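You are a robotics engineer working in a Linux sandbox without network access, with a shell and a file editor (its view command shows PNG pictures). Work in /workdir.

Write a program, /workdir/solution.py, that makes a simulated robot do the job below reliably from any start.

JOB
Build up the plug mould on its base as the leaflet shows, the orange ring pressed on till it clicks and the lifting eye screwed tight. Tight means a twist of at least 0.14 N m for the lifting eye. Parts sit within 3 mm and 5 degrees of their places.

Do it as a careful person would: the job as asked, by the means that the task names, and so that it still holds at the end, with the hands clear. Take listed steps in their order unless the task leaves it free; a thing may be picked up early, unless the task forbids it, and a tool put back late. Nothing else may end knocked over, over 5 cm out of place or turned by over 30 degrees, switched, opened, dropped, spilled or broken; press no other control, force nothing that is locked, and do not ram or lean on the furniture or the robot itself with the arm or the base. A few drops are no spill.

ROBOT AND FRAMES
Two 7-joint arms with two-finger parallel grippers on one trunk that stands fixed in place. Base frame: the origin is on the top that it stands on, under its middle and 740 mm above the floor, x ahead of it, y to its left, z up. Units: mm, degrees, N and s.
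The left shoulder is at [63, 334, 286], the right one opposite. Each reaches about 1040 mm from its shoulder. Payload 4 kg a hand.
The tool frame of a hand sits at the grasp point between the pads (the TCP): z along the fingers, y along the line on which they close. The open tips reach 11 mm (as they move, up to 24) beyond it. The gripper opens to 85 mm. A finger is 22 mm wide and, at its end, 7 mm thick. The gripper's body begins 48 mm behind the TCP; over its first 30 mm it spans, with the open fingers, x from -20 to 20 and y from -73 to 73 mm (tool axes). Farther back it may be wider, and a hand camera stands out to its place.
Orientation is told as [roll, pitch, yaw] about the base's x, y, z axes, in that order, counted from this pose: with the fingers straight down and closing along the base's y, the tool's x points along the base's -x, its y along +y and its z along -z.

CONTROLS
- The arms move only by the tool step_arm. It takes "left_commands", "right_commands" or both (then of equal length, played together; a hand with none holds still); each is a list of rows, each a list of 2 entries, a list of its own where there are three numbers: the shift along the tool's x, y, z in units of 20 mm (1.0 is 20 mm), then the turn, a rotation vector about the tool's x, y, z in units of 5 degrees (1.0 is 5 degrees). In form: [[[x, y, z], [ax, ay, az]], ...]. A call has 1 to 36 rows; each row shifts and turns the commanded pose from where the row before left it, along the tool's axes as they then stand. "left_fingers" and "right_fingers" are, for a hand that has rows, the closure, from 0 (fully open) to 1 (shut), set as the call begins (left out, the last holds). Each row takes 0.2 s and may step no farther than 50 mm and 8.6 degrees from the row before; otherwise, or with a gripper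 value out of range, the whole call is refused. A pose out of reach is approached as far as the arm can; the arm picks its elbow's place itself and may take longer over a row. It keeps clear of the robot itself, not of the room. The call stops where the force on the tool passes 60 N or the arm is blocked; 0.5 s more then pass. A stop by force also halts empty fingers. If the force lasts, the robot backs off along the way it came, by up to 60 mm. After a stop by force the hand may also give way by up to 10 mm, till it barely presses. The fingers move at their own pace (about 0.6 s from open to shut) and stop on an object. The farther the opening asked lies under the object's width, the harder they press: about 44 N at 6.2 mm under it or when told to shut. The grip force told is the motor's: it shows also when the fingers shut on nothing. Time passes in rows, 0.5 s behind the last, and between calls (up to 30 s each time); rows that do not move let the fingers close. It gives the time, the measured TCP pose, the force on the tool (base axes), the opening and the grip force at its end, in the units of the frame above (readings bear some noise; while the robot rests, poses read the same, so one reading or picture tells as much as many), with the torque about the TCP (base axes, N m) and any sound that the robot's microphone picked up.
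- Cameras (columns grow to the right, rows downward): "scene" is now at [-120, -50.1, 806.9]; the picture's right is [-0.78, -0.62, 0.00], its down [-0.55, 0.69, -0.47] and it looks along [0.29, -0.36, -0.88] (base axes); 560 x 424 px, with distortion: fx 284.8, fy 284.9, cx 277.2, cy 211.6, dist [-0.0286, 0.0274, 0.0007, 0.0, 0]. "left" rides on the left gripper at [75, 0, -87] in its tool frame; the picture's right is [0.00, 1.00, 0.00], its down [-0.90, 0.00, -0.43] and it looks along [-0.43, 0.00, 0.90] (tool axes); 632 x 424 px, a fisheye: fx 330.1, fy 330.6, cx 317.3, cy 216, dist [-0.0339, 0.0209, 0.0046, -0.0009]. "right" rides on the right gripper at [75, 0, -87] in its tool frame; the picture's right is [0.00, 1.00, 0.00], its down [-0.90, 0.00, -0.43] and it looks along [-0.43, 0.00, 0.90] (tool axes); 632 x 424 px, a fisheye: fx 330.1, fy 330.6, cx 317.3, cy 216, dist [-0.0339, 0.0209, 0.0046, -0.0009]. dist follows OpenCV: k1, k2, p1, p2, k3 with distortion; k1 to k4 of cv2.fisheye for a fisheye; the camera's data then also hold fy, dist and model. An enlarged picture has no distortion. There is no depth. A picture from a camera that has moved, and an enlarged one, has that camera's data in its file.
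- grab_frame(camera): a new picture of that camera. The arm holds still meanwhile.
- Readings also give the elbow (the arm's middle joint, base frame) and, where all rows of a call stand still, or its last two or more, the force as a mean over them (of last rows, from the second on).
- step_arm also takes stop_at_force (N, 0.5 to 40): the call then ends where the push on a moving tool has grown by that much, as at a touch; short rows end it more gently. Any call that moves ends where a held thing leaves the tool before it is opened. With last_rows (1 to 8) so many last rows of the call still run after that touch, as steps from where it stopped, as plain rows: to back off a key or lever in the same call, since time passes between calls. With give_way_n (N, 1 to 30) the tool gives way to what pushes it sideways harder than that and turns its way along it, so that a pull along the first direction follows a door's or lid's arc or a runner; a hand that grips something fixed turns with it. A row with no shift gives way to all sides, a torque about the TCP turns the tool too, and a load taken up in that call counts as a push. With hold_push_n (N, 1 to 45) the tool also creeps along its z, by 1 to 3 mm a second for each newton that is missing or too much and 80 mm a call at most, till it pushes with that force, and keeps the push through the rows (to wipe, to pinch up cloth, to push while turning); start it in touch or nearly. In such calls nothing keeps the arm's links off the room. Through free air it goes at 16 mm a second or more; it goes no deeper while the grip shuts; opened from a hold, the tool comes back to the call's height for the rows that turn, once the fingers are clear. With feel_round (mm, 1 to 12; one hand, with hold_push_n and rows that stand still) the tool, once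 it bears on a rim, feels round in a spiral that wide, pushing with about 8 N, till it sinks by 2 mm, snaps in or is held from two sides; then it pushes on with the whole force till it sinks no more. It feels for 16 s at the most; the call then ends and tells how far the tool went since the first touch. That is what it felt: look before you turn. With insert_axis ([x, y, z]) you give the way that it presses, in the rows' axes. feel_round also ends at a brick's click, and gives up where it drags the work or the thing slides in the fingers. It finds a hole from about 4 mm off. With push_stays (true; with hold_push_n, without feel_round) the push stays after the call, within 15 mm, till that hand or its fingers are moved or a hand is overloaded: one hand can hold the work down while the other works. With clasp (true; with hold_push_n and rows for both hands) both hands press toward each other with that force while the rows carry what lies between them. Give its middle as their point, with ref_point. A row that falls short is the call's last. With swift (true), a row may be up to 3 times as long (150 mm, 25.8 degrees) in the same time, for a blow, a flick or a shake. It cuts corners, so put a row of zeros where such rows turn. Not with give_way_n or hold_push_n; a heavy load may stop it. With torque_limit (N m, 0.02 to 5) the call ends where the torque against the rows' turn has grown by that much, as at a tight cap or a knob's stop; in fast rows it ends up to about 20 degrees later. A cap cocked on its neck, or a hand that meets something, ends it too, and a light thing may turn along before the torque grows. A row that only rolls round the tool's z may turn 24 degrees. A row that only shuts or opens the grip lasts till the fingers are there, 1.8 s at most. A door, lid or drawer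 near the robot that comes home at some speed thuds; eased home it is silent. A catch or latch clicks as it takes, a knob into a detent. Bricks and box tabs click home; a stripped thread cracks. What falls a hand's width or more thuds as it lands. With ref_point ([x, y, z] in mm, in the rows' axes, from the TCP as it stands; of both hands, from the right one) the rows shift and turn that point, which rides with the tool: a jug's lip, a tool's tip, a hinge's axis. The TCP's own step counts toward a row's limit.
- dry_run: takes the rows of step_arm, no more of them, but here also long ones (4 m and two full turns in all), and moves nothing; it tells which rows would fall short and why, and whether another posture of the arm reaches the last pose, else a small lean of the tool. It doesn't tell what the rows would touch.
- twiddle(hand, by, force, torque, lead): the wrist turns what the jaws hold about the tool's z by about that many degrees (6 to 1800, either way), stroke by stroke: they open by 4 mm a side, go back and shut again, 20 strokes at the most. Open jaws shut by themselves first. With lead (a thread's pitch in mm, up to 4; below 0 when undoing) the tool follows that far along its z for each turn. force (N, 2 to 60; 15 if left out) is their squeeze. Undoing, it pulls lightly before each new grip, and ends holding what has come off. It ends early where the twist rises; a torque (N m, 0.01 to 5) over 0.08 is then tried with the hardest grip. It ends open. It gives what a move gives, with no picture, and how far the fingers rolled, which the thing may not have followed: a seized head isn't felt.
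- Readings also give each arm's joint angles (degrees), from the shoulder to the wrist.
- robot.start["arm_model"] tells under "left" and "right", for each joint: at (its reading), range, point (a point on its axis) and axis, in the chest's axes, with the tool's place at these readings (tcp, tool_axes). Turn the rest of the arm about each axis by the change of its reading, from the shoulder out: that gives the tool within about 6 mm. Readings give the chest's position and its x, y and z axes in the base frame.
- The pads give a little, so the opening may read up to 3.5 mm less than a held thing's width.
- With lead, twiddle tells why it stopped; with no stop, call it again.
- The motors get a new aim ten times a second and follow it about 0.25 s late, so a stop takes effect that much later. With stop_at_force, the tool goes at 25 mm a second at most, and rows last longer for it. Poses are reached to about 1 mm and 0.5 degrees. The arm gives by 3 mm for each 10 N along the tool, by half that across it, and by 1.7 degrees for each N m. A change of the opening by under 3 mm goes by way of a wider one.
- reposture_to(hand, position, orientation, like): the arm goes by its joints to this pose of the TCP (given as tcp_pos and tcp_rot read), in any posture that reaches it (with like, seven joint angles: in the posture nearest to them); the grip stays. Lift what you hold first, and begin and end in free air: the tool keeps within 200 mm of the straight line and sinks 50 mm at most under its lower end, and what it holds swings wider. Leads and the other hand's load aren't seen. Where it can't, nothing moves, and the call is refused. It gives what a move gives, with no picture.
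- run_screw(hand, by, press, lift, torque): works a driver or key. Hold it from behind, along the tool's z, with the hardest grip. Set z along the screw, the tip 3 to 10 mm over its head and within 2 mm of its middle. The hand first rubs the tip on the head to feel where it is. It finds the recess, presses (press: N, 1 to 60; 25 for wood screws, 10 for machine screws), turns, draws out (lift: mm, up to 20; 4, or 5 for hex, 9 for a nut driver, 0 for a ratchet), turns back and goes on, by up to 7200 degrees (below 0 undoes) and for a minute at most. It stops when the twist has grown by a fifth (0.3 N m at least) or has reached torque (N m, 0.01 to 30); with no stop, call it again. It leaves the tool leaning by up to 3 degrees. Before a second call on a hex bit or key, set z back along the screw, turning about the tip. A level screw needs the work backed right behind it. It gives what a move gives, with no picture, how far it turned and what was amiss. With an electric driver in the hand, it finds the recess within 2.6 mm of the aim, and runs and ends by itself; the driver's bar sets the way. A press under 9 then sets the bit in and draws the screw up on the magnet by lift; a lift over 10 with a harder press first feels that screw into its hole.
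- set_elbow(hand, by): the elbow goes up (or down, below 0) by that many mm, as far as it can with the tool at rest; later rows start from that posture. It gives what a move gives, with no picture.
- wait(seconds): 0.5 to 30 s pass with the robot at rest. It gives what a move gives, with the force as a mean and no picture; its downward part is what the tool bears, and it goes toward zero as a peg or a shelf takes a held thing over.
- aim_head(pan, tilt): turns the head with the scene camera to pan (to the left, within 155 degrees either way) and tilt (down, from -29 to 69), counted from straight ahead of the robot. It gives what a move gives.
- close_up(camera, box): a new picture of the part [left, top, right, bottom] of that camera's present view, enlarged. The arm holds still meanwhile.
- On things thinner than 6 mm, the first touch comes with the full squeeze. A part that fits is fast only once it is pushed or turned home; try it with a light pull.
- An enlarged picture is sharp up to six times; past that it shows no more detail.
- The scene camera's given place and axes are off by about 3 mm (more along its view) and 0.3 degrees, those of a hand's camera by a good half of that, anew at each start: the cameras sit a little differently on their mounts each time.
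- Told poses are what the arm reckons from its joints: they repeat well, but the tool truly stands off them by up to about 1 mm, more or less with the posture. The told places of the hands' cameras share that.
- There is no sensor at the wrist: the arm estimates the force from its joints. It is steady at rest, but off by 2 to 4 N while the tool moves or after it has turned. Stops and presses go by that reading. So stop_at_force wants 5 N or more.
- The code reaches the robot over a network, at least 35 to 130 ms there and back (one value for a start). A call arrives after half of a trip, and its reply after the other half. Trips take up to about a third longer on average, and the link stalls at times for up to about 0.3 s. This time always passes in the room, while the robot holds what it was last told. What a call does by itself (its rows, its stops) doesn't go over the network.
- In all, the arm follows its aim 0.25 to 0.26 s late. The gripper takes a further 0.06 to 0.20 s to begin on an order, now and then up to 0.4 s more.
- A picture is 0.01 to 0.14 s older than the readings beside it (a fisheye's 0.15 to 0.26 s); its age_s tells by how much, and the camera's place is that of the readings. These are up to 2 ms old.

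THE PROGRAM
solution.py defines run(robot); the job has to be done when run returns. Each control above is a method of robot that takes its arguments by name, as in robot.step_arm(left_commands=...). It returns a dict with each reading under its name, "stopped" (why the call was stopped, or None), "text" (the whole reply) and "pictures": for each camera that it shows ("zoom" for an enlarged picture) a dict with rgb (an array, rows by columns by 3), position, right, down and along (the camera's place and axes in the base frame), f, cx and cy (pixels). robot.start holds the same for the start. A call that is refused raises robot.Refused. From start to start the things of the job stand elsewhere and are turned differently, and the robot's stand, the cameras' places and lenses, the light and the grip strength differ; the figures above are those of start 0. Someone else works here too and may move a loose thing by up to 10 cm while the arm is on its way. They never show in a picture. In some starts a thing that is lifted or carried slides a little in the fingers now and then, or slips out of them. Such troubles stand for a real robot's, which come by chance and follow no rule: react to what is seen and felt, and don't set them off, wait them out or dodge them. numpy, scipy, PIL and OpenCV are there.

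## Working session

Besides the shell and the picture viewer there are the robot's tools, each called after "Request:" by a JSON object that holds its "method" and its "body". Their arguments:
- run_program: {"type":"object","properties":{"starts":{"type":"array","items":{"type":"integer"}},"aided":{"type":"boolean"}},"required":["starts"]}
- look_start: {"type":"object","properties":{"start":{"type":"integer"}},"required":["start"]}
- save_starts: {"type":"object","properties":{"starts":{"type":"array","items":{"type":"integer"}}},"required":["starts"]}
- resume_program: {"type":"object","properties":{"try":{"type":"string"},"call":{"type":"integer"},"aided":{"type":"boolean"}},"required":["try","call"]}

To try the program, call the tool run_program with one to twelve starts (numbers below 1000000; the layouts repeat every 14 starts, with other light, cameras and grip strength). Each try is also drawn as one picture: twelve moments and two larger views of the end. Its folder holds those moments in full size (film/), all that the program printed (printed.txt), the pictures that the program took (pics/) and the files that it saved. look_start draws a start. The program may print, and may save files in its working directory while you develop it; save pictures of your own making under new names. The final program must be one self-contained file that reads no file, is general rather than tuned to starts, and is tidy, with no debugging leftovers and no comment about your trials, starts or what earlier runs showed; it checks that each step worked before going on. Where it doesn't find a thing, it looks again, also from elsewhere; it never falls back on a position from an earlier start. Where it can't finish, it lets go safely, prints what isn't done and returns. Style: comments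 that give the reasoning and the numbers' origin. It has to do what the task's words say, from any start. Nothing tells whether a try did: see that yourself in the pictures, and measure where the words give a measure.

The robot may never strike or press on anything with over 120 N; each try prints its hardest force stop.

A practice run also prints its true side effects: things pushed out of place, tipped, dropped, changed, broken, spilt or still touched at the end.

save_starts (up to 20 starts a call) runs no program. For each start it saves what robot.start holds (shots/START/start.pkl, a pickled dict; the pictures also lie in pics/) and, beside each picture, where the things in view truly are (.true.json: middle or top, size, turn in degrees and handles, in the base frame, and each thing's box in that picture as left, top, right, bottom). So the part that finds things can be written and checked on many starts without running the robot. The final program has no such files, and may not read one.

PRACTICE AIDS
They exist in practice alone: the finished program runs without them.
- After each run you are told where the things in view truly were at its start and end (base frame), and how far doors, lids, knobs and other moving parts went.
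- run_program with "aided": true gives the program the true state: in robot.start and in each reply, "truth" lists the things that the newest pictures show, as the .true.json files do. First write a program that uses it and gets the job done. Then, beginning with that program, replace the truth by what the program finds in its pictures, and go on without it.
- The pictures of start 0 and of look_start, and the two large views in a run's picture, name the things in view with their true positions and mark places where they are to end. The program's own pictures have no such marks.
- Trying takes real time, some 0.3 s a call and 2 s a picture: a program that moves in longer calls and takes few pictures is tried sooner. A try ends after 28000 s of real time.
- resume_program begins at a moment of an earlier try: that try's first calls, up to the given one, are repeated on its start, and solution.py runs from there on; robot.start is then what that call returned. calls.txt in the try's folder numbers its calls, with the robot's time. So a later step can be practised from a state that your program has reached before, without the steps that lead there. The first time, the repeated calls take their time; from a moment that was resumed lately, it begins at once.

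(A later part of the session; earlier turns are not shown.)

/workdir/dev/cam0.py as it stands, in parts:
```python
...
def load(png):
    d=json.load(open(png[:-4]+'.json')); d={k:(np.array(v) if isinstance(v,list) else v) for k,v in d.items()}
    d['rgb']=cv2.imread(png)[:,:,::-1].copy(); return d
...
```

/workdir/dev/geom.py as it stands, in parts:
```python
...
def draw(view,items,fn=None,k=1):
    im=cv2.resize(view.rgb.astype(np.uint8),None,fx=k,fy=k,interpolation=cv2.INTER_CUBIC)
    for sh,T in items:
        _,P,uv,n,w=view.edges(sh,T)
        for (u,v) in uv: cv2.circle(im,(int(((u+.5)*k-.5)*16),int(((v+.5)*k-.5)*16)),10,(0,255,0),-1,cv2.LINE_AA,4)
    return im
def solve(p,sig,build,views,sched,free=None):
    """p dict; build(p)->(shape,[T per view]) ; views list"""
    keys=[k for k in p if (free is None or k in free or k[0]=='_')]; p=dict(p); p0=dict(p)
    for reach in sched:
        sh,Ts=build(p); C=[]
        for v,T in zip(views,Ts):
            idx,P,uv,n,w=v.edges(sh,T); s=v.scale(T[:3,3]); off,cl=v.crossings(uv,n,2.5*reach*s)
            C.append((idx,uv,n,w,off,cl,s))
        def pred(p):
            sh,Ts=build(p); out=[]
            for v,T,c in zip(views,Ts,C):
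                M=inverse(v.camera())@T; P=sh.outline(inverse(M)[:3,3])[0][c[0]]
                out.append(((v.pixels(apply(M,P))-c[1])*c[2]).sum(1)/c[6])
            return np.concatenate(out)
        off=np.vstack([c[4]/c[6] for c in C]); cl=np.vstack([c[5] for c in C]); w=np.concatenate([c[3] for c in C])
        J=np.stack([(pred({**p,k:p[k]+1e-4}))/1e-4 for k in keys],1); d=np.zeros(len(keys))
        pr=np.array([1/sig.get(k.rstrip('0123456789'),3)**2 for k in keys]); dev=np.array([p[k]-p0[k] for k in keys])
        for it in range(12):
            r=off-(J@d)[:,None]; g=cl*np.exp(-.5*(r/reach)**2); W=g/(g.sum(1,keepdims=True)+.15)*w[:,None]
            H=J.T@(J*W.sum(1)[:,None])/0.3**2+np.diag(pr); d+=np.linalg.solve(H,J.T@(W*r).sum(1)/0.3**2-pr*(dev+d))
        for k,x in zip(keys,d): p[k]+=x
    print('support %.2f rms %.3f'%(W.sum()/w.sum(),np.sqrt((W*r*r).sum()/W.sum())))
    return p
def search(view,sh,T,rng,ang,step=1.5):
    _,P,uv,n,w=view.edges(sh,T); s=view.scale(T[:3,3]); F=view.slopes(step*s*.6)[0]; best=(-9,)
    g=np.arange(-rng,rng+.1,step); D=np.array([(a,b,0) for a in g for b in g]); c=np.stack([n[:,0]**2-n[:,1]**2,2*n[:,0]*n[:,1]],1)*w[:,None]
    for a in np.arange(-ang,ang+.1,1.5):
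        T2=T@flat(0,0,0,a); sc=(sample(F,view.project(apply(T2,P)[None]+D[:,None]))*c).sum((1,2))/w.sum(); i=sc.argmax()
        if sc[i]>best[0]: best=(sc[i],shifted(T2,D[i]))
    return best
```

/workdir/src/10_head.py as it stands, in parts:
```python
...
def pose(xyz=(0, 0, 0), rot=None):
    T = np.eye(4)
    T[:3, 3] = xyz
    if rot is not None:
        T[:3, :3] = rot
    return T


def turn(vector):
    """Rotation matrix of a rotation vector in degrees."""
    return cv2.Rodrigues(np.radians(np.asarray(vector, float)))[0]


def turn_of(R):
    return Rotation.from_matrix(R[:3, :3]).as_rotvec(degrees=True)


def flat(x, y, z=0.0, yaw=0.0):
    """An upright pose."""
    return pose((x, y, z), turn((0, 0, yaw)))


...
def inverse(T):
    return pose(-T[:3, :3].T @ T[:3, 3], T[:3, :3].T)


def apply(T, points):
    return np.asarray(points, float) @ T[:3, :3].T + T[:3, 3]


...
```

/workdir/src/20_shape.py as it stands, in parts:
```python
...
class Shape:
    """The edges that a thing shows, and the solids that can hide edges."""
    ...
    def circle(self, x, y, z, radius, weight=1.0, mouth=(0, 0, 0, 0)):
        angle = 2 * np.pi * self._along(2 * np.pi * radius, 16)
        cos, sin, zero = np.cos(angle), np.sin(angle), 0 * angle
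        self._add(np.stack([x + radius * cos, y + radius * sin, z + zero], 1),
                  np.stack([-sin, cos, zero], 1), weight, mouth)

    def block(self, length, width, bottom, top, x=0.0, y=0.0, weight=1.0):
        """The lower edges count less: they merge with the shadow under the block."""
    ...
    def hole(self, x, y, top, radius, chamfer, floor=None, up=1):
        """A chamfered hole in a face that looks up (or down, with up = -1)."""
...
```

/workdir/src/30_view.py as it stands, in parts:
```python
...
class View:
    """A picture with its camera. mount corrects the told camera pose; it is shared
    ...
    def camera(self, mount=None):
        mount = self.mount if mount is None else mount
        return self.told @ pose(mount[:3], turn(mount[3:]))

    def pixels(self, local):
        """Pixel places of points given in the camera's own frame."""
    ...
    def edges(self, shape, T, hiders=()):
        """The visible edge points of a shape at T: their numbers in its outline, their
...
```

View /workdir/pics/m1.png

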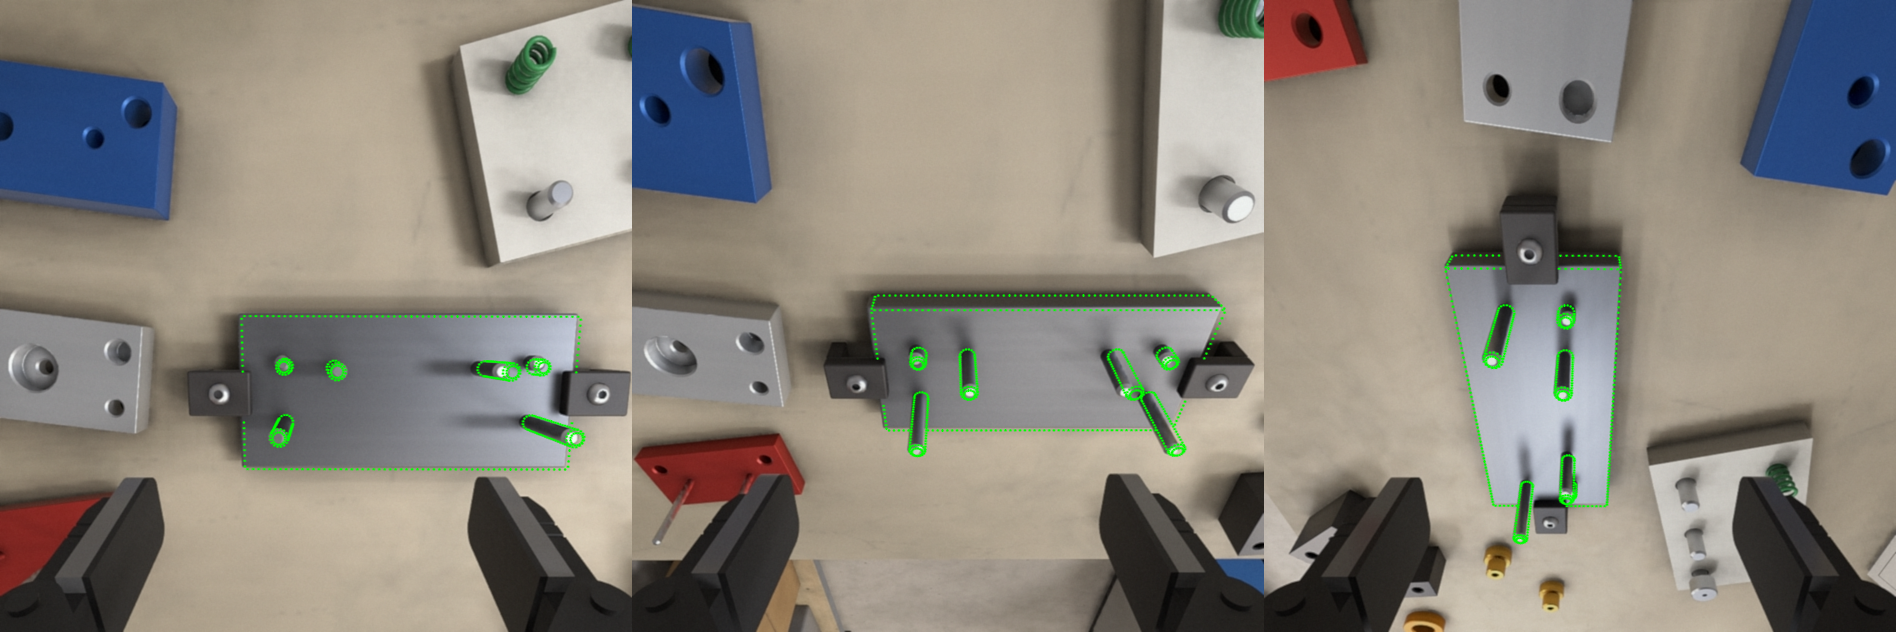

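```bash
cd /workdir; cat > dev/g1.py <<'E'
exec(open('/workdir/dev/geom.py').read())
log=pickle.load(open('/workdir/runs/008_start9/log.pkl','rb'))
V=[View(l[1]) for l in log]
def base(p):
    s=Shape(1.0); s.block(p['L'],p['W'],0,p['H'])
    for k,n in ((-1,'0'),(1,'1')):
        s.rod(k*p['lx'],p['ly'],p['H'],p['lz'+n],p['lr'],p['lc']); s.rod(k*p['sx'],p['sy'],p['H'],p['sz'+n],p['sr'],p['sc']); s.rod(k*p['mx'],p['my'],p['H'],p['mz'+n],p['mr'],p['mc'])
        s.boxes.append((np.array([k*100-16,-12,0]),np.array([k*100+16,12,p['H']+8])))
    return s
p=dict(L=176.,W=82,H=16,lx=66,ly=-15,lz0=60,lz1=60,lr=4,lc=1.2,sx=66,sy=15,sz0=24,sz1=24,sr=4,sc=1.2,mx=40,my=14,mz0=50,mz1=46,mr=4,mc=1.2)
p.update(_x=512,_y=-338,_z=0,_yaw=135)
vs=V[:8]
for a in 'abcdef': p['_m'+a]=0
for i in range(8):
    for a in 'abcdef': p[f'_v{a}{i}']=0
def build(p):
    T=flat(p['_x'],p['_y'],p['_z'],p['_yaw']); m=np.array([p['_m'+a] for a in 'abcdef']); Ts=[]
    for i,v in enumerate(vs):
        d=np.array([p[f'_v{a}{i}'] for a in 'abcdef'])
        Ts.append(v.told@inverse(v.camera(m))@T@pose(d[:3],turn(d[3:])))
    return base(p),Ts
sig={'_va':.3,'_vb':.3,'_vc':.3,'_vd':.06,'_ve':.06,'_vf':.06,'_md':.3,'_me':.3,'_mf':.3,'L':.01}
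p=solve(p,sig,build,vs,[2,1.5,1,.6,.4,.3,.25,.25])
print({k:round(float(v),2) for k,v in p.items() if not k.startswith('_v')})
for i in range(8):
    d=log[i][2]; Tt=pose(d['right_tcp_pos'],Rotation.from_euler('xyz',d['right_tcp_rot'],degrees=True).as_matrix()@np.diag([-1,1,-1]))
    M=inverse(Tt)@vs[i].told; M2=inverse(Tt)@vs[i].camera(np.array([p['_m'+a] for a in 'abcdef']))
    print(np.round([p[f'_v{a}{i}'] for a in 'abcdef'],2),M[:3,3].round(2),M[:3,2].round(4),M2[:3,3].round(2),M2[:3,2].round(4))
sh,Ts=build(p)
ims=[draw(V[i],[(sh,Ts[i])],k=2)[a:a+500,b:b+1100] for i,a,b in ((0,550,150),(1,500,150))]
cv2.imwrite('/workdir/pics/m1.png',np.vstack(ims)[:,:,::-1])
E
time python3 dev/g1.py
```

```text
support 0.74 rms 0.199
{'L': 176.0, 'W': 81.55, 'H': 16.56, 'lx': 64.9, 'ly': -15.26, 'lz0': 59.6, 'lz1': 59.61, 'lr': 3.62, 'lc': -0.36, 'sx': 64.92, 'sy': 16.17, 'sz0': 24.75, 'sz1': 25.11, 'sr': 3.67, 'sc': -0.33, 'mx': 37.3, 'my': 13.28, 'mz0': 47.75, 'mz1': 47.98, 'mr': 3.62, 'mc': -0.33, '_x': 511.97, '_y': -339.39, '_z': -0.67, '_yaw': 135.73, '_ma': 0.26, '_mb': 1.05, '_mc': 0.97, '_md': 0.13, '_me': 0.21, '_mf': -0.61}
[ 0.14 -0.42  0.04 -0.11 -0.13  0.01] [ 74.29   0.45 -87.11] [-4.320e-01  8.000e-04  9.019e-01] [ 72.93   0.71 -86.68] [-0.4299  0.0045  0.9029]
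[-0.47  0.4  -0.12  0.04  0.05  0.03] [ 74.73   0.32 -86.76] [-4.320e-01  4.000e-04  9.019e-01] [ 73.37   0.57 -86.34] [-0.4299  0.0041  0.9029]
[-0.1  -0.22 -0.14 -0.13  0.03 -0.  ] [ 74.66  -0.39 -87.1 ] [-0.4318 -0.0011  0.902 ] [ 73.3   -0.14 -86.67] [-0.4297  0.0026  0.903 ]
[ 0.55  0.15 -1.1   0.2  -0.    0.01] [ 75.02  -0.59 -87.05] [-0.4316 -0.0016  0.9021] [ 73.66  -0.33 -86.62] [-0.4296  0.0021  0.903 ]
[-0.15 -0.13 -0.21 -0.26  0.04  0.01] [ 75.72  -0.17 -86.74] [-0.4293 -0.001   0.9032] [ 7.436e+01  8.000e-02 -8.631e+01] [-0.4273  0.0027  0.9041]
[-0.16  0.13  0.26  0.2  -0.13  0.07] [ 75.58  -0.17 -87.1 ] [-0.4297 -0.0014  0.903 ] [ 74.22   0.09 -86.67] [-0.4276  0.0023  0.904 ]
[ 0.04  0.01 -0.08 -0.01 -0.04 -0.15] [ 75.65   0.48 -86.97] [-4.291e-01  8.000e-04  9.033e-01] [ 74.29   0.74 -86.54] [-0.427   0.0045  0.9042]
[ 0.14  0.1   1.35 -0.08 -0.03  0.02] [ 74.53  -0.63 -87.2 ] [-4.312e-01 -2.000e-04  9.023e-01] [ 73.17  -0.37 -86.77] [-0.4291  0.0035  0.9032]
real	0m5.360s
user	0m6.212s
sys	0m0.375s
```

View /workdir/pics/m1.png

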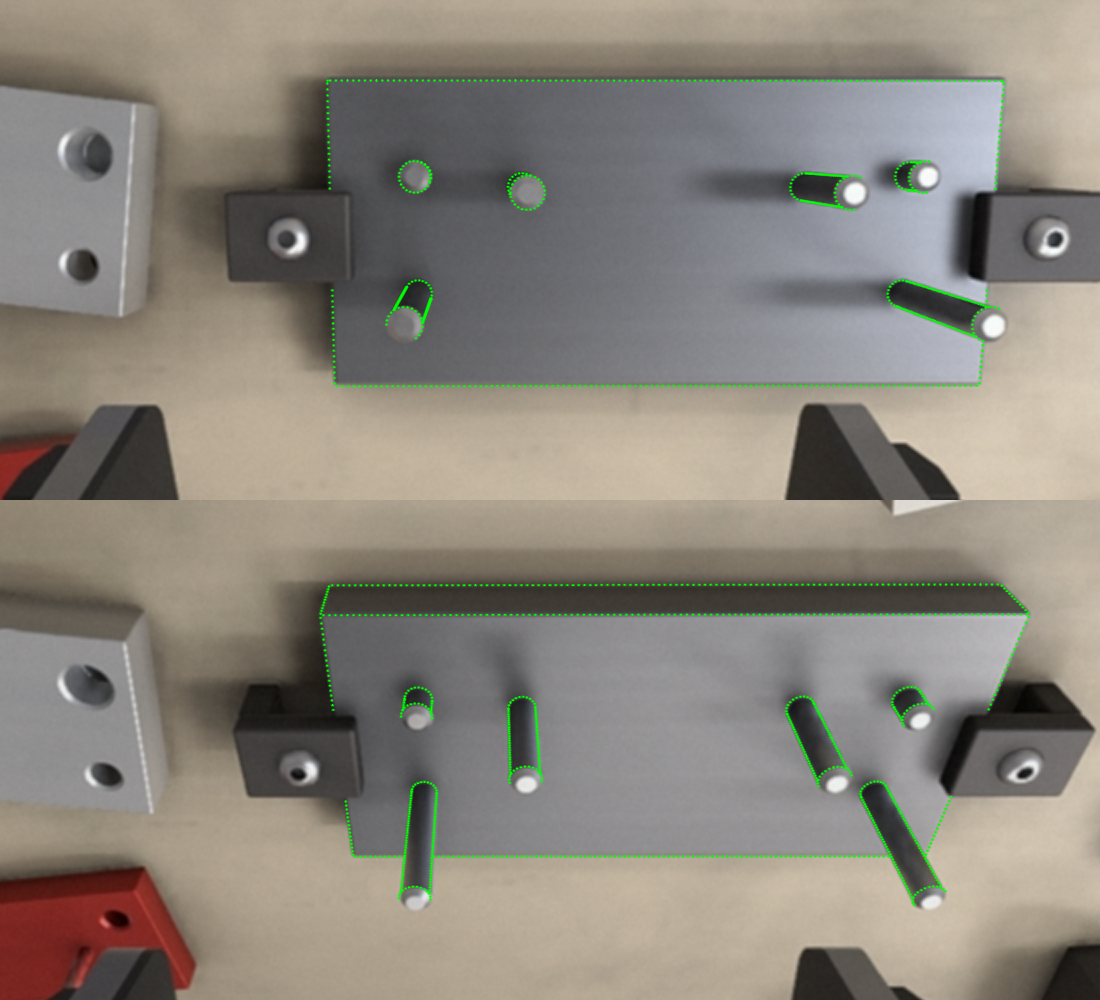

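```bash
cd /workdir; cat > dev/g1.py <<'E'
exec(open('/workdir/dev/geom.py').read())
log=pickle.load(open('/workdir/runs/008_start9/log.pkl','rb'))
V=[View(l[1]) for l in log]
def base(p):
    s=Shape(1.0); s.block(p['L'],p['W'],0,p['H'])
    for k,n in ((-1,'0'),(1,'1')):
        s.rod(k*p['lx'],p['ly'],p['H'],p['lz'],p['r'],p['c']); s.rod(k*p['lx'],p['sy'],p['H'],p['sz'],p['r'],p['c']); s.rod(k*p['mx'],p['my'],p['H'],p['mz'],p['r'],p['c'])
        s.boxes.append((np.array([k*100-16,-12,0]),np.array([k*100+16,12,p['H']+8])))
    return s
vs=V[:8]
def tool(d): return pose(d['right_tcp_pos'],Rotation.from_euler('xyz',d['right_tcp_rot'],degrees=True).as_matrix()@np.diag([-1,1,-1]))
NOM=pose([75,0,-87],np.array([[0,1,0],[-.9026,0,-.4305],[-.4305,0,.9026]]).T)
for hyp in 'ab':
    if hyp=='b':
        for i in range(8): vs[i].told=tool(log[i][2])@NOM
    p=dict(L=176.,W=82,H=16,lx=65,ly=-15.5,lz=60,r=4,c=1.4,sy=16,sz=25,mx=37.3,my=13.2,mz=48)
    p.update(_x=512,_y=-339.3,_z=0,_yaw=135.7)
    for a in 'abcdef': p['_m'+a]=0
    for i in range(8):
        for a in 'abcdef': p[f'_v{a}{i}']=0
    def build(p):
        T=flat(p['_x'],p['_y'],p['_z'],p['_yaw']); m=np.array([p['_m'+a] for a in 'abcdef']); Ts=[]
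        for i,v in enumerate(vs):
            d=np.array([p[f'_v{a}{i}'] for a in 'abcdef'])
            Ts.append(v.told@inverse(v.camera(m))@T@pose(d[:3],turn(d[3:])))
        return base(p),Ts
    sig={'_va':.3,'_vb':.3,'_vc':.3,'_vd':.06,'_ve':.06,'_vf':.06,'_md':.3,'_me':.3,'_mf':.3}
    p=solve(p,sig,build,vs,[2,1.5,1,.6,.4],free=[])
    p=solve(p,sig,build,vs,[.4,.3,.25,.25,.2,.2,.2])
    print({k:round(float(v),2) for k,v in p.items() if not k.startswith('_v')})
    for i in range(8): print(np.round([p[f'_v{a}{i}'] for a in 'abcdef'],2))
for i in range(0,32,2):
    D=View(log[i][1]).told@inverse(NOM); Tt=tool(log[i][2])
    print((View(log[i][1]).told[:3,3]-(Tt@NOM)[:3,3]).round(2),turn_of(D[:3,:3]@Tt[:3,:3].T).round(2),Tt[:3,3],log[i][2]['right_tcp_rot'])
E
time python3 dev/g1.py
```

```text
support 0.77 rms 0.354
support 0.65 rms 0.190
{'L': 176.34, 'W': 81.68, 'H': 16.73, 'lx': 65.03, 'ly': -15.37, 'lz': 61.23, 'r': 3.87, 'c': 1.52, 'sy': 16.2, 'sz': 26.62, 'mx': 37.43, 'my': 13.26, 'mz': 49.51, '_x': 512.0, '_y': -339.2, '_z': -0.81, '_yaw': 135.6, '_ma': 0.26, '_mb': 0.89, '_mc': 0.57, '_md': 0.08, '_me': 0.18, '_mf': -0.5}
[ 0.01 -0.44  0.01 -0.26 -0.07 -0.  ]
[-0.36  0.5  -0.09  0.14  0.03  0.07]
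[-0.19 -0.29 -0.15 -0.19  0.03 -0.04]
[ 0.79  0.23 -1.4   0.17 -0.11  0.03]
[-0.25 -0.11 -0.2  -0.28  0.18 -0.05]
[-0.14 -0.02  0.4   0.05 -0.16  0.05]
[-0.04  0.06 -0.12 -0.03 -0.07 -0.09]
[ 0.18  0.08  1.53 -0.13 -0.09  0.03]
support 0.77 rms 0.355
support 0.65 rms 0.189
{'L': 176.4, 'W': 81.7, 'H': 16.73, 'lx': 65.05, 'ly': -15.4, 'lz': 61.25, 'r': 3.87, 'c': 1.52, 'sy': 16.2, 'sz': 26.63, 'mx': 37.44, 'my': 13.25, 'mz': 49.53, '_x': 511.7, '_y': -340.24, '_z': -0.5, '_yaw': 135.68, '_ma': 0.32, '_mb': 0.93, '_mc': 0.1, '_md': 0.06, '_me': 0.19, '_mf': -0.55}
[-0.02 -0.27  0.11 -0.23 -0.05  0.02]
[-0.18  0.43 -0.22  0.19  0.11  0.11]
[-0.26 -0.45 -0.15 -0.15  0.08 -0.06]
[ 0.96  0.4  -1.6   0.2  -0.06  0.02]
[-0.13  0.17 -0.17 -0.22  0.21 -0.03]
[-0.21 -0.3   0.52  0.11 -0.08  0.01]
[-0.23  0.09 -0.01  0.04 -0.   -0.08]
[ 0.07 -0.06  1.5  -0.14 -0.08  0.03]
[ 0.18  0.82 -0.11] [ 0.11 -0.03 -0.04] [ 561.3 -358.5  150.5] [0.1, 17.1, 45.2]
[ 0.03  0.53 -0.01] [ 0.1   0.01 -0.01] [ 499.3 -358.4  149.5] [0.0, 17.1, 134.6]
[ 0.42  0.66 -0.04] [ 0.09 -0.02 -0.04] [ 498.6 -420.8  149.7] [0.3, 16.9, -134.9]
[ 0.09  0.8  -0.03] [ 0.11 -0.02 -0.04] [ 532.2 -395.2  157.9] [-0.1, 0.1, -60.0]
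[0.2  0.3  0.19] [0.08 0.05 0.01] [ 594.6 -543.3   95.7] [0.0, 17.1, 45.0]
[ 0.26  0.49 -0.  ] [ 0.1   0.04 -0.06] [ 564.9 -577.1  107.3] [-0.2, -12.0, 134.9]
[0.06 0.37 0.09] [ 0.11  0.04 -0.02] [ 655.9 -508.1  104.3] [0.1, -12.0, 45.0]
[0.44 0.51 0.19] [ 0.04  0.02 -0.01] [ 734.4 -416.4  129.2] [3.9, 11.3, 65.2]
[0.61 0.62 0.14] [0.11 0.05 0.01] [ 729.7 -429.6  144.2] [-0.4, -11.4, 121.8]
[ 0.07  0.83 -0.24] [0.04 0.01 0.04] [ 490.  -114.5   94.3] [-0.1, -30.0, -160.1]
[ 0.6   0.37 -0.14] [ 0.1  -0.03 -0.03] [ 437.8 -172.5   87.9] [-0.1, -30.0, -159.9]
[ 0.49  0.66 -0.01] [ 0.1   0.04 -0.08] [412.  -14.6  83.5] [0.1, -29.7, -159.9]
[ 0.15  0.7  -0.04] [ 0.06 -0.02  0.02] [ 421.  -352.2  105.4] [0.1, -30.0, -160.3]
[ 0.26  0.43 -0.07] [ 0.08 -0.05 -0.02] [ 397.6 -401.3  119.9] [0.1, -30.2, -160.4]
[ 0.26  0.68 -0.14] [ 0.11 -0.    0.01] [ 325.7 -288.4  111.2] [0.2, -30.0, -160.2]
[0.47 0.64 0.18] [ 0.09 -0.02 -0.02] [ 294.3 -339.5  123. ] [0.1, -29.8, -160.3]
real	0m13.506s
user	0m15.523s
sys	0m0.349s
```

```bash
cd /workdir; python3 - <<'E'
s=open('dev/geom.py').read()
s=s.replace("out.append(((v.pixels(apply(M,P))-c[1])*c[2]).sum(1)/c[6])","v.lens=np.array([p.get('_f',0),p.get('_k',0),p.get('_cx',0),p.get('_cy',0)]); out.append(((v.pixels(apply(M,P))-c[1])*c[2]).sum(1)/c[6])")
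s=s.replace("            idx,P,uv,n,w=v.edges(sh,T); s=","            v.lens=np.array([p.get('_f',0),p.get('_k',0),p.get('_cx',0),p.get('_cy',0)]); idx,P,uv,n,w=v.edges(sh,T); s=")
s+='''
_pix=View.pixels
def pix(self,local):
    uv=_pix(self,local); L=getattr(self,'lens',None)
    if L is None: return uv
    xy=(uv-self.centre)/self.focal; r2=(xy**2).sum(-1,keepdims=True)
    return (xy*(1+L[0]/100+L[1]/100*r2)+L[2:]/100*(1+r2*0))*self.focal+self.centre
View.pixels=pix
def tool(d,h='right'): return pose(d[h+'_tcp_pos'],Rotation.from_euler('xyz',d[h+'_tcp_rot'],degrees=True).as_matrix()@np.diag([-1,1,-1]))
NOM=pose([75,0,-87],np.array([[0,1,0],[-.9026,0,-.4305],[-.4305,0,.9026]]).T)
'''
open('dev/geom.py','w').write(s)
s=open('dev/g1.py').read()
s=s.replace("_yaw=135.7)","_yaw=135.7,_f=0,_k=0,_cx=0,_cy=0)").replace("for hyp in 'ab'","for hyp in 'a'").replace("'_md':.3,'_me':.3,'_mf':.3","'_md':1,'_me':1,'_mf':1")
s=s[:s.index('for i in range(0,32,2)')]
open('dev/g1.py','w').write(s)
E
python3 dev/g1.py
```

```text
support 0.77 rms 0.348
support 0.65 rms 0.189
{'L': 175.46, 'W': 81.27, 'H': 16.6, 'lx': 64.72, 'ly': -15.31, 'lz': 60.98, 'r': 3.86, 'c': 1.52, 'sy': 16.12, 'sz': 26.44, 'mx': 37.25, 'my': 13.19, 'mz': 49.28, '_x': 511.98, '_y': -339.44, '_z': -0.58, '_yaw': 135.69, '_f': 0.29, '_k': -0.16, '_cx': -0.01, '_cy': 0.25, '_ma': 0.16, '_mb': 0.92, '_mc': 0.98, '_md': -0.02, '_me': 0.21, '_mf': -0.58}
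[-0.01 -0.46  0.04 -0.27 -0.12  0.  ]
[-0.33  0.43 -0.24  0.13 -0.04  0.15]
[-0.17 -0.28 -0.13 -0.17  0.   -0.05]
[ 0.78  0.2  -1.47  0.12 -0.11  0.02]
[-0.24 -0.08 -0.26 -0.29  0.13 -0.06]
[-0.14 -0.02  0.41  0.06 -0.22  0.01]
[-0.04  0.09 -0.08 -0.04 -0.11 -0.1 ]
[ 0.15  0.12  1.71 -0.12 -0.08  0.02]
```

```bash
cd /workdir
cat > dev/g2.py <<'E'
exec(open('/workdir/dev/geom.py').read())
log=pickle.load(open('/workdir/runs/008_start9/log.pkl','rb'))
V=[View(l[1]) for l in log]
def measure(name,shape,p,idx,xyyaw,fixed,sched=(.6,.4,.3,.25,.2,.2,.15),ang=3):
    vs=[V[i] for i in idx]; T0=[]
    for v in vs:
        sc,T=search(v,shape(p),flat(xyyaw[0],xyyaw[1],-0.7,xyyaw[2]),4,ang,.5); T0.append(T)
    for i in range(len(vs)):
        for a in 'abcdef': p[f'_v{a}{i}']=0
    def build(p):
        return shape(p),[T@pose([p[f'_v{a}{i}'] for a in 'abc'],turn([p[f'_v{a}{i}'] for a in 'def'])) for i,T in enumerate(T0)]
    sig={'_va':1,'_vb':1,'_vc':.7,'_vd':.25,'_ve':.25,'_vf':1,**{k:.01 for k in fixed}}
    p=solve(p,sig,build,vs,[1,.6],free=[])
    p=solve(p,sig,build,vs,sched)
    sh,Ts=build(p)
    print(name,{k:round(float(v),2) for k,v in p.items() if not k.startswith('_v')},[T[:3,3].round(1).tolist() for T in Ts])
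    return [draw(v,[(sh,T)]) for v,T in zip(vs,Ts)]
def cav(p):
    s=Shape(1.).block(p['L'],p['W'],0,p['H'])
    for k in (-1,1): s.hole(k*p['px'],p['py'],p['H'],p['pr'],p['pc'],0)
    return s.hole(p['bx'],p['by'],p['H'],p['br'],p['bc'],0).hole(p['ex'],p['ey'],p['H'],p['er'],p['ec'])
def core(p):
    s=Shape(1.).block(p['L'],p['W'],0,p['H'])
    for k in (-1,1):
        s.hole(k*p['px'],p['py'],p['H'],p['pr'],p['pc'],p['pf']).hole(k*p['lx'],p['ly'],p['H'],p['lr'],p['lc'],0).hole(k*p['ix'],p['iy'],p['H'],p['ir'],p['ic'],p['if'])
        s.circle(k*p['ix'],p['iy'],p['if'],p['jr'],1,(k*p['ix'],p['iy'],p['H'],p['ir']+p['ic']))
    return s
def eje(p):
    s=Shape(1.).block(p['L'],p['W'],0,p['H'])
    for k in (-1,1): s.hole(k*p['px'],p['py'],p['H'],p['pr'],p['pc'],0).rod(k*p['ix'],p['iy'],p['H'],p['Z'],p['ir'],p['ic'])
    return s
def spa(p):
    s=Shape(1.).block(p['L'],p['W'],0,p['H'])
    return s.hole(0,p['ya'],p['H'],p['r'],p['c']).hole(0,p['yb'],p['H'],p['r'],p['c'])
def ins(p): return Shape(.7).rod(0,0,0,p['h'],p['R'],p['C'],1).rod(0,0,p['h'],p['H'],p['r'],p['c']).hole(0,0,p['H'],p['hr'],p['hc'])
def ring(p): return Shape(.7).rod(0,0,0,p['H'],p['R'],p['C'],1).hole(0,0,p['H'],p['hr'],p['hc'],0.5)
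def pil(p): return Shape(.7).rod(0,0,p['h'],p['H'],p['R'],p['C']).hole(0,0,p['h'],p['hr'],0)
def bush(p): return Shape(.7).rod(0,0,p['b'],p['H'],p['R'],p['C']).rod(0,0,p['h'],p['b'],p['r'],0).hole(0,0,p['H'],p['hr'],0)
ims=[]
ims+=measure('cav',cav,dict(L=156,W=58,H=22,px=65,py=15,pr=6.6,pc=1,bx=0,by=0,br=6,bc=1,ex=46,ey=0,er=4,ec=1),[8,9,10],(563,-575,128),['L','H'])[:1]
ims+=measure('core',core,dict(L=156,W=58,H=18,px=65,py=15,pr=6.4,pc=1,pf=6,lx=65,ly=-15.3,lr=4.4,lc=.8,ix=21,iy=0,ir=12.4,ic=1,jr=4,**{'if':8}),[11,12,13],(657,-507,128),['L','H'])[:2]
ims+=measure('eje',eje,dict(L=100,W=52,H=10,px=37.3,py=13.2,pr=4.4,pc=.8,ix=21,iy=0,ir=2.5,ic=1,Z=63),[14,15,16],(726,-422,143),['L'])[1:2]
ims+=measure('spa',spa,dict(L=24,W=58,H=34,ya=16,yb=-16,r=4.4,c=1),[17,18],(475,-120,140),['W','H'])[:1]
ims+=measure('ins',ins,dict(h=11,R=12,C=1,H=22,r=7.5,c=1,hr=3,hc=.5),[19,20],(422,-178,0),['H'],ang=0)[1:]
ims+=measure('ring',ring,dict(H=11,R=21,C=1,hr=11.3,hc=1),[21,22],(397,-20,0),['H'],ang=0)[1:]
ims+=measure('pil',pil,dict(H=38,R=6,C=1.5,h=18,hr=7),[24],(399,-360,0),['H'],ang=0)
ims+=measure('bush',bush,dict(H=38,R=11,C=1,h=18,b=25,r=6,hr=2.2),[27,28],(296,-299,0),['H'],ang=0)[1:]
cv2.imwrite('/workdir/pics/m1.png',cv2.resize(np.vstack([np.hstack(ims[i:i+3]) for i in (0,3,6)]),None,fx=.8,fy=.8,interpolation=cv2.INTER_AREA)[:,:,::-1])
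E
python3 dev/g2.py | grep -v support
```

```text
cav {'L': 156.0, 'W': 57.75, 'H': 22.0, 'px': 65.93, 'py': 13.99, 'pr': 6.32, 'pc': 0.05, 'bx': 0.46, 'by': -0.18, 'br': 6.72, 'bc': 0.23, 'ex': 46.3, 'ey': -0.05, 'er': 4.16, 'ec': 0.88} [[562.9, -575.4, -3.6], [564.1, -574.3, -3.7], [562.5, -573.3, -3.3]]
core {'L': 156.0, 'W': 57.77, 'H': 18.0, 'px': 66.2, 'py': 14.11, 'pr': 6.21, 'pc': 1.01, 'pf': 5.95, 'lx': 65.97, 'ly': -15.87, 'lr': 4.15, 'lc': 0.1, 'ix': 22.07, 'iy': 0.08, 'ir': 13.65, 'ic': -0.3, 'jr': 4.02, 'if': 7.32} [[657.3, -506.8, -3.6], [658.1, -505.9, -3.7], [656.6, -504.7, -3.8]]
eje {'L': 100.0, 'W': 51.86, 'H': 11.34, 'px': 38.16, 'py': 12.92, 'pr': 4.3, 'pc': 1.01, 'ix': 22.1, 'iy': -0.11, 'ir': 2.44, 'ic': 1.13, 'Z': 62.63} [[726.2, -422.2, -3.1], [727.1, -421.4, -3.3], [725.7, -420.4, -2.8]]
spa {'L': 23.66, 'W': 58.0, 'H': 34.0, 'ya': 16.4, 'yb': -16.11, 'r': 4.26, 'c': 1.06} [[475.1, -119.0, -5.4], [472.3, -119.3, -3.7]]Traceback (most recent call last):
  File "/workdir/dev/g2.py", line 44, in <module>
    ims+=measure('ins',ins,dict(h=11,R=12,C=1,H=22,r=7.5,c=1,hr=3,hc=.5),[19,20],(422,-178,0),['H'],ang=0)[1:]
         ~~~~~~~^^^^^^^^^^^^^^^^^^^^^^^^^^^^^^^^^^^^^^^^^^^^^^^^^^^^^^^^^^^^^^^^^^^^^^^^^^^^^^^^^^^^^^^^^^
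  File "/workdir/dev/g2.py", line 14, in measure
    p=solve(p,sig,build,vs,sched)
  File "<string>", line 24, in solve
  File "<string>", line 20, in pred
IndexError: index 709 is out of bounds for axis 0 with size 709
```

View /workdir/pics/m1.png

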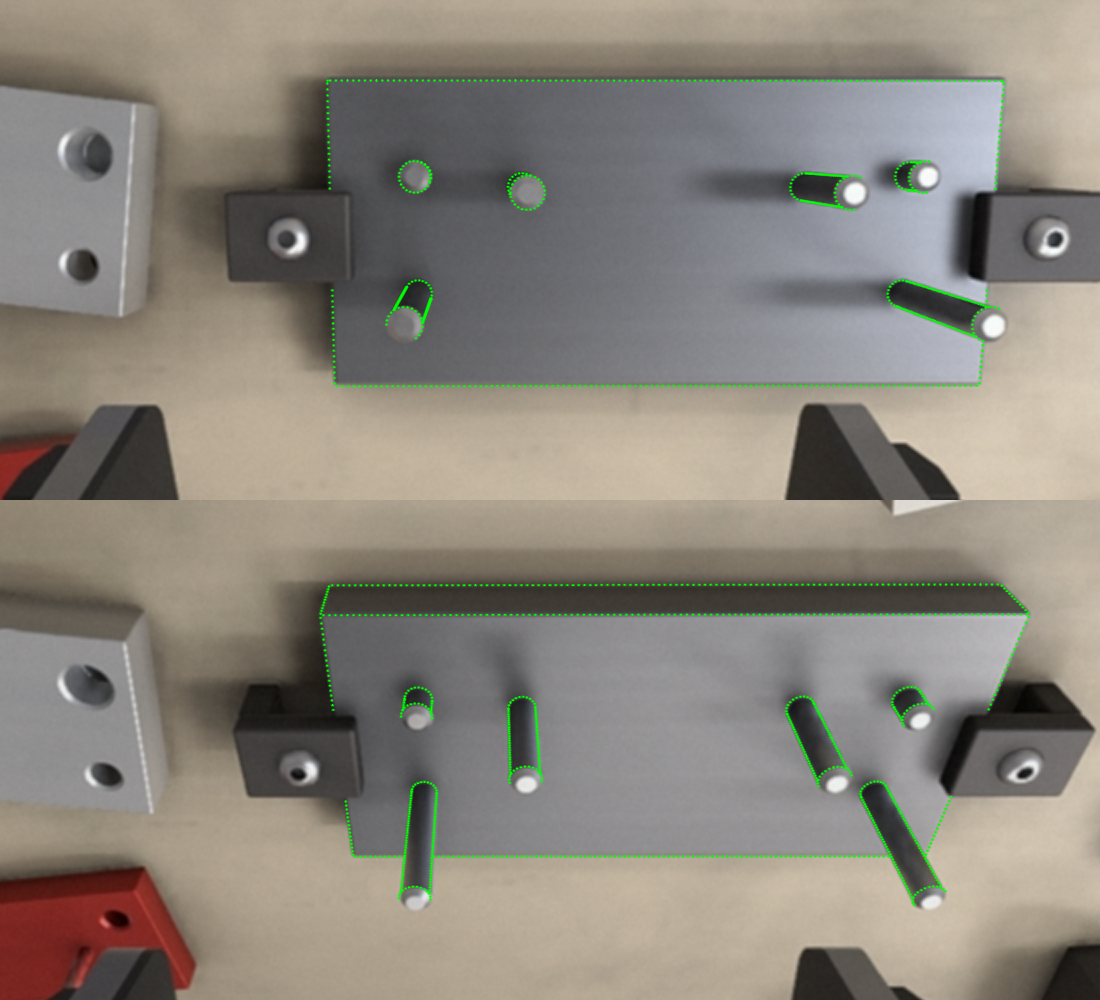

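```bash
cd /workdir; python3 - <<'E'
s=open('dev/g1.py').read()
s=s.replace("p=dict(L=176.,W=82,H=16,lx=65,ly=-15.5,lz=60,r=4,c=1.4,sy=16,sz=25,mx=37.3,my=13.2,mz=48)","p=dict(L=179.,W=83,H=16,lx=66,ly=-15.7,lz=61,r=4,c=1.5,sy=16.3,sz=26,mx=38,my=13.3,mz=49)")
s=s.replace("_z=0,","_z=-2.5,").replace(",_f=0,_k=0,_cx=0,_cy=0","").replace("sig={","sig={'lx':.001,'_z':10,'_mc':10,")
open('dev/g1.py','w').write(s)
s=open('dev/geom.py').read()
s=s.replace("p[k]+1e-4}))/1e-4","p[k]+1e-7})-pred(p))/1e-7").replace("(pred({**p,k:p[k]+1e-7})-pred(p))","(pred({**p,k:p[k]+1e-7})-z0)").replace("        J=np.stack","        z0=pred(p); J=np.stack")
open('dev/geom.py','w').write(s)
s=open('dev/g2.py').read()
s=s.replace("-0.7,xyyaw","-3.4,xyyaw").replace("px=65,py=15,pr=6.6","px=66,py=14,pr=6.3").replace("br=6,","br=6.2,").replace("px=65,py=15,pr=6.4","px=66,py=14,pr=6.2").replace("lx=65,ly=-15.3,lr=4.4,lc=.8,ix=21,iy=0,ir=12.4","lx=66,ly=-16,lr=4.25,lc=1,ix=22,iy=0,ir=12.7").replace("H=10,px=37.3,py=13.2,pr=4.4,pc=.8,ix=21","H=11.5,px=38,py=13,pr=4.3,pc=1,ix=22").replace("sched=(.6,.4,.3,.25,.2,.2,.15)","sched=(.3,.25,.2,.2,.15,.15)").replace("[1,.6],free=[]","[1,.6,.4,.3],free=[]")
open('dev/g2.py','w').write(s)
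E
python3 dev/g1.py; python3 dev/g2.py | grep -v support
```

```text
support 0.78 rms 0.308
support 0.65 rms 0.187
{'L': 179.05, 'W': 82.91, 'H': 17.02, 'lx': 66.0, 'ly': -15.69, 'lz': 62.26, 'r': 3.94, 'c': 1.55, 'sy': 16.42, 'sz': 27.15, 'mx': 38.0, 'my': 13.39, 'mz': 50.36, '_x': 511.64, '_y': -338.44, '_z': -1.37, '_yaw': 135.69, '_ma': 0.09, '_mb': 1.39, '_mc': -3.01, '_md': 0.08, '_me': 0.23, '_mf': -0.58}
[ 0.04 -0.42  0.23 -0.36 -0.21  0.02]
[-0.37  0.55  0.04  0.03  0.06  0.08]
[-0.25 -0.29  0.07 -0.25  0.05 -0.04]
[ 0.78  0.2  -1.28  0.13 -0.14 -0.01]
[-0.2  -0.19 -0.04 -0.46  0.11 -0.02]
[-0.12 -0.05  0.61  0.05 -0.21  0.05]
[-0.    0.04  0.11 -0.2  -0.04 -0.1 ]
[ 0.15  0.15  0.26 -0.2  -0.11  0.03]
cav {'L': 156.0, 'W': 57.7, 'H': 22.0, 'px': 66.19, 'py': 14.0, 'pr': 6.41, 'pc': 0.98, 'bx': 0.08, 'by': -0.05, 'br': 6.3, 'bc': 0.89, 'ex': 46.21, 'ey': -0.06, 'er': 4.17, 'ec': 0.9} [[562.9, -575.5, -3.4], [564.1, -574.2, -3.5], [562.6, -573.3, -3.0]]
core {'L': 156.0, 'W': 57.7, 'H': 18.0, 'px': 66.25, 'py': 14.07, 'pr': 6.2, 'pc': 1.01, 'pf': 5.83, 'lx': 66.25, 'ly': -16.09, 'lr': 4.23, 'lc': 0.99, 'ix': 22.07, 'iy': 0.05, 'ir': 12.36, 'ic': 0.96, 'jr': 4.02, 'if': 7.13} [[657.3, -506.8, -3.5], [658.2, -505.9, -3.6], [656.7, -504.6, -3.6]]
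eje {'L': 100.0, 'W': 51.89, 'H': 11.6, 'px': 38.18, 'py': 12.93, 'pr': 4.31, 'pc': 1.0, 'ix': 22.13, 'iy': -0.09, 'ir': 2.45, 'ic': 1.12, 'Z': 62.64} [[726.2, -422.2, -3.5], [727.0, -421.4, -3.6], [725.7, -420.4, -3.0]]
spa {'L': 23.65, 'W': 58.0, 'H': 34.0, 'ya': 16.39, 'yb': -16.1, 'r': 4.26, 'c': 1.06} [[475.0, -118.8, -5.4], [472.3, -119.4, -3.7]]
ins {'h': 10.09, 'R': 11.91, 'C': 1.0, 'H': 22.0, 'r': 7.94, 'c': 0.98, 'hr': 3.01, 'hc': 0.4} [[423.0, -177.4, -2.3], [421.5, -177.2, -1.9]]
ring {'H': 11.0, 'R': 20.84, 'C': 0.79, 'hr': 11.46, 'hc': 1.19} [[396.7, -19.7, -1.9], [395.8, -19.1, -1.8]]
pil {'H': 38.0, 'R': 6.0, 'C': 1.51, 'h': 18.0, 'hr': 7.4} [[397.2, -359.5, -2.4]]
bush {'H': 38.0, 'R': 11.07, 'C': 1.21, 'h': 17.15, 'b': 25.01, 'r': 6.4, 'hr': 2.12} [[296.2, -299.0, -4.5], [293.0, -298.9, -3.9]]
```

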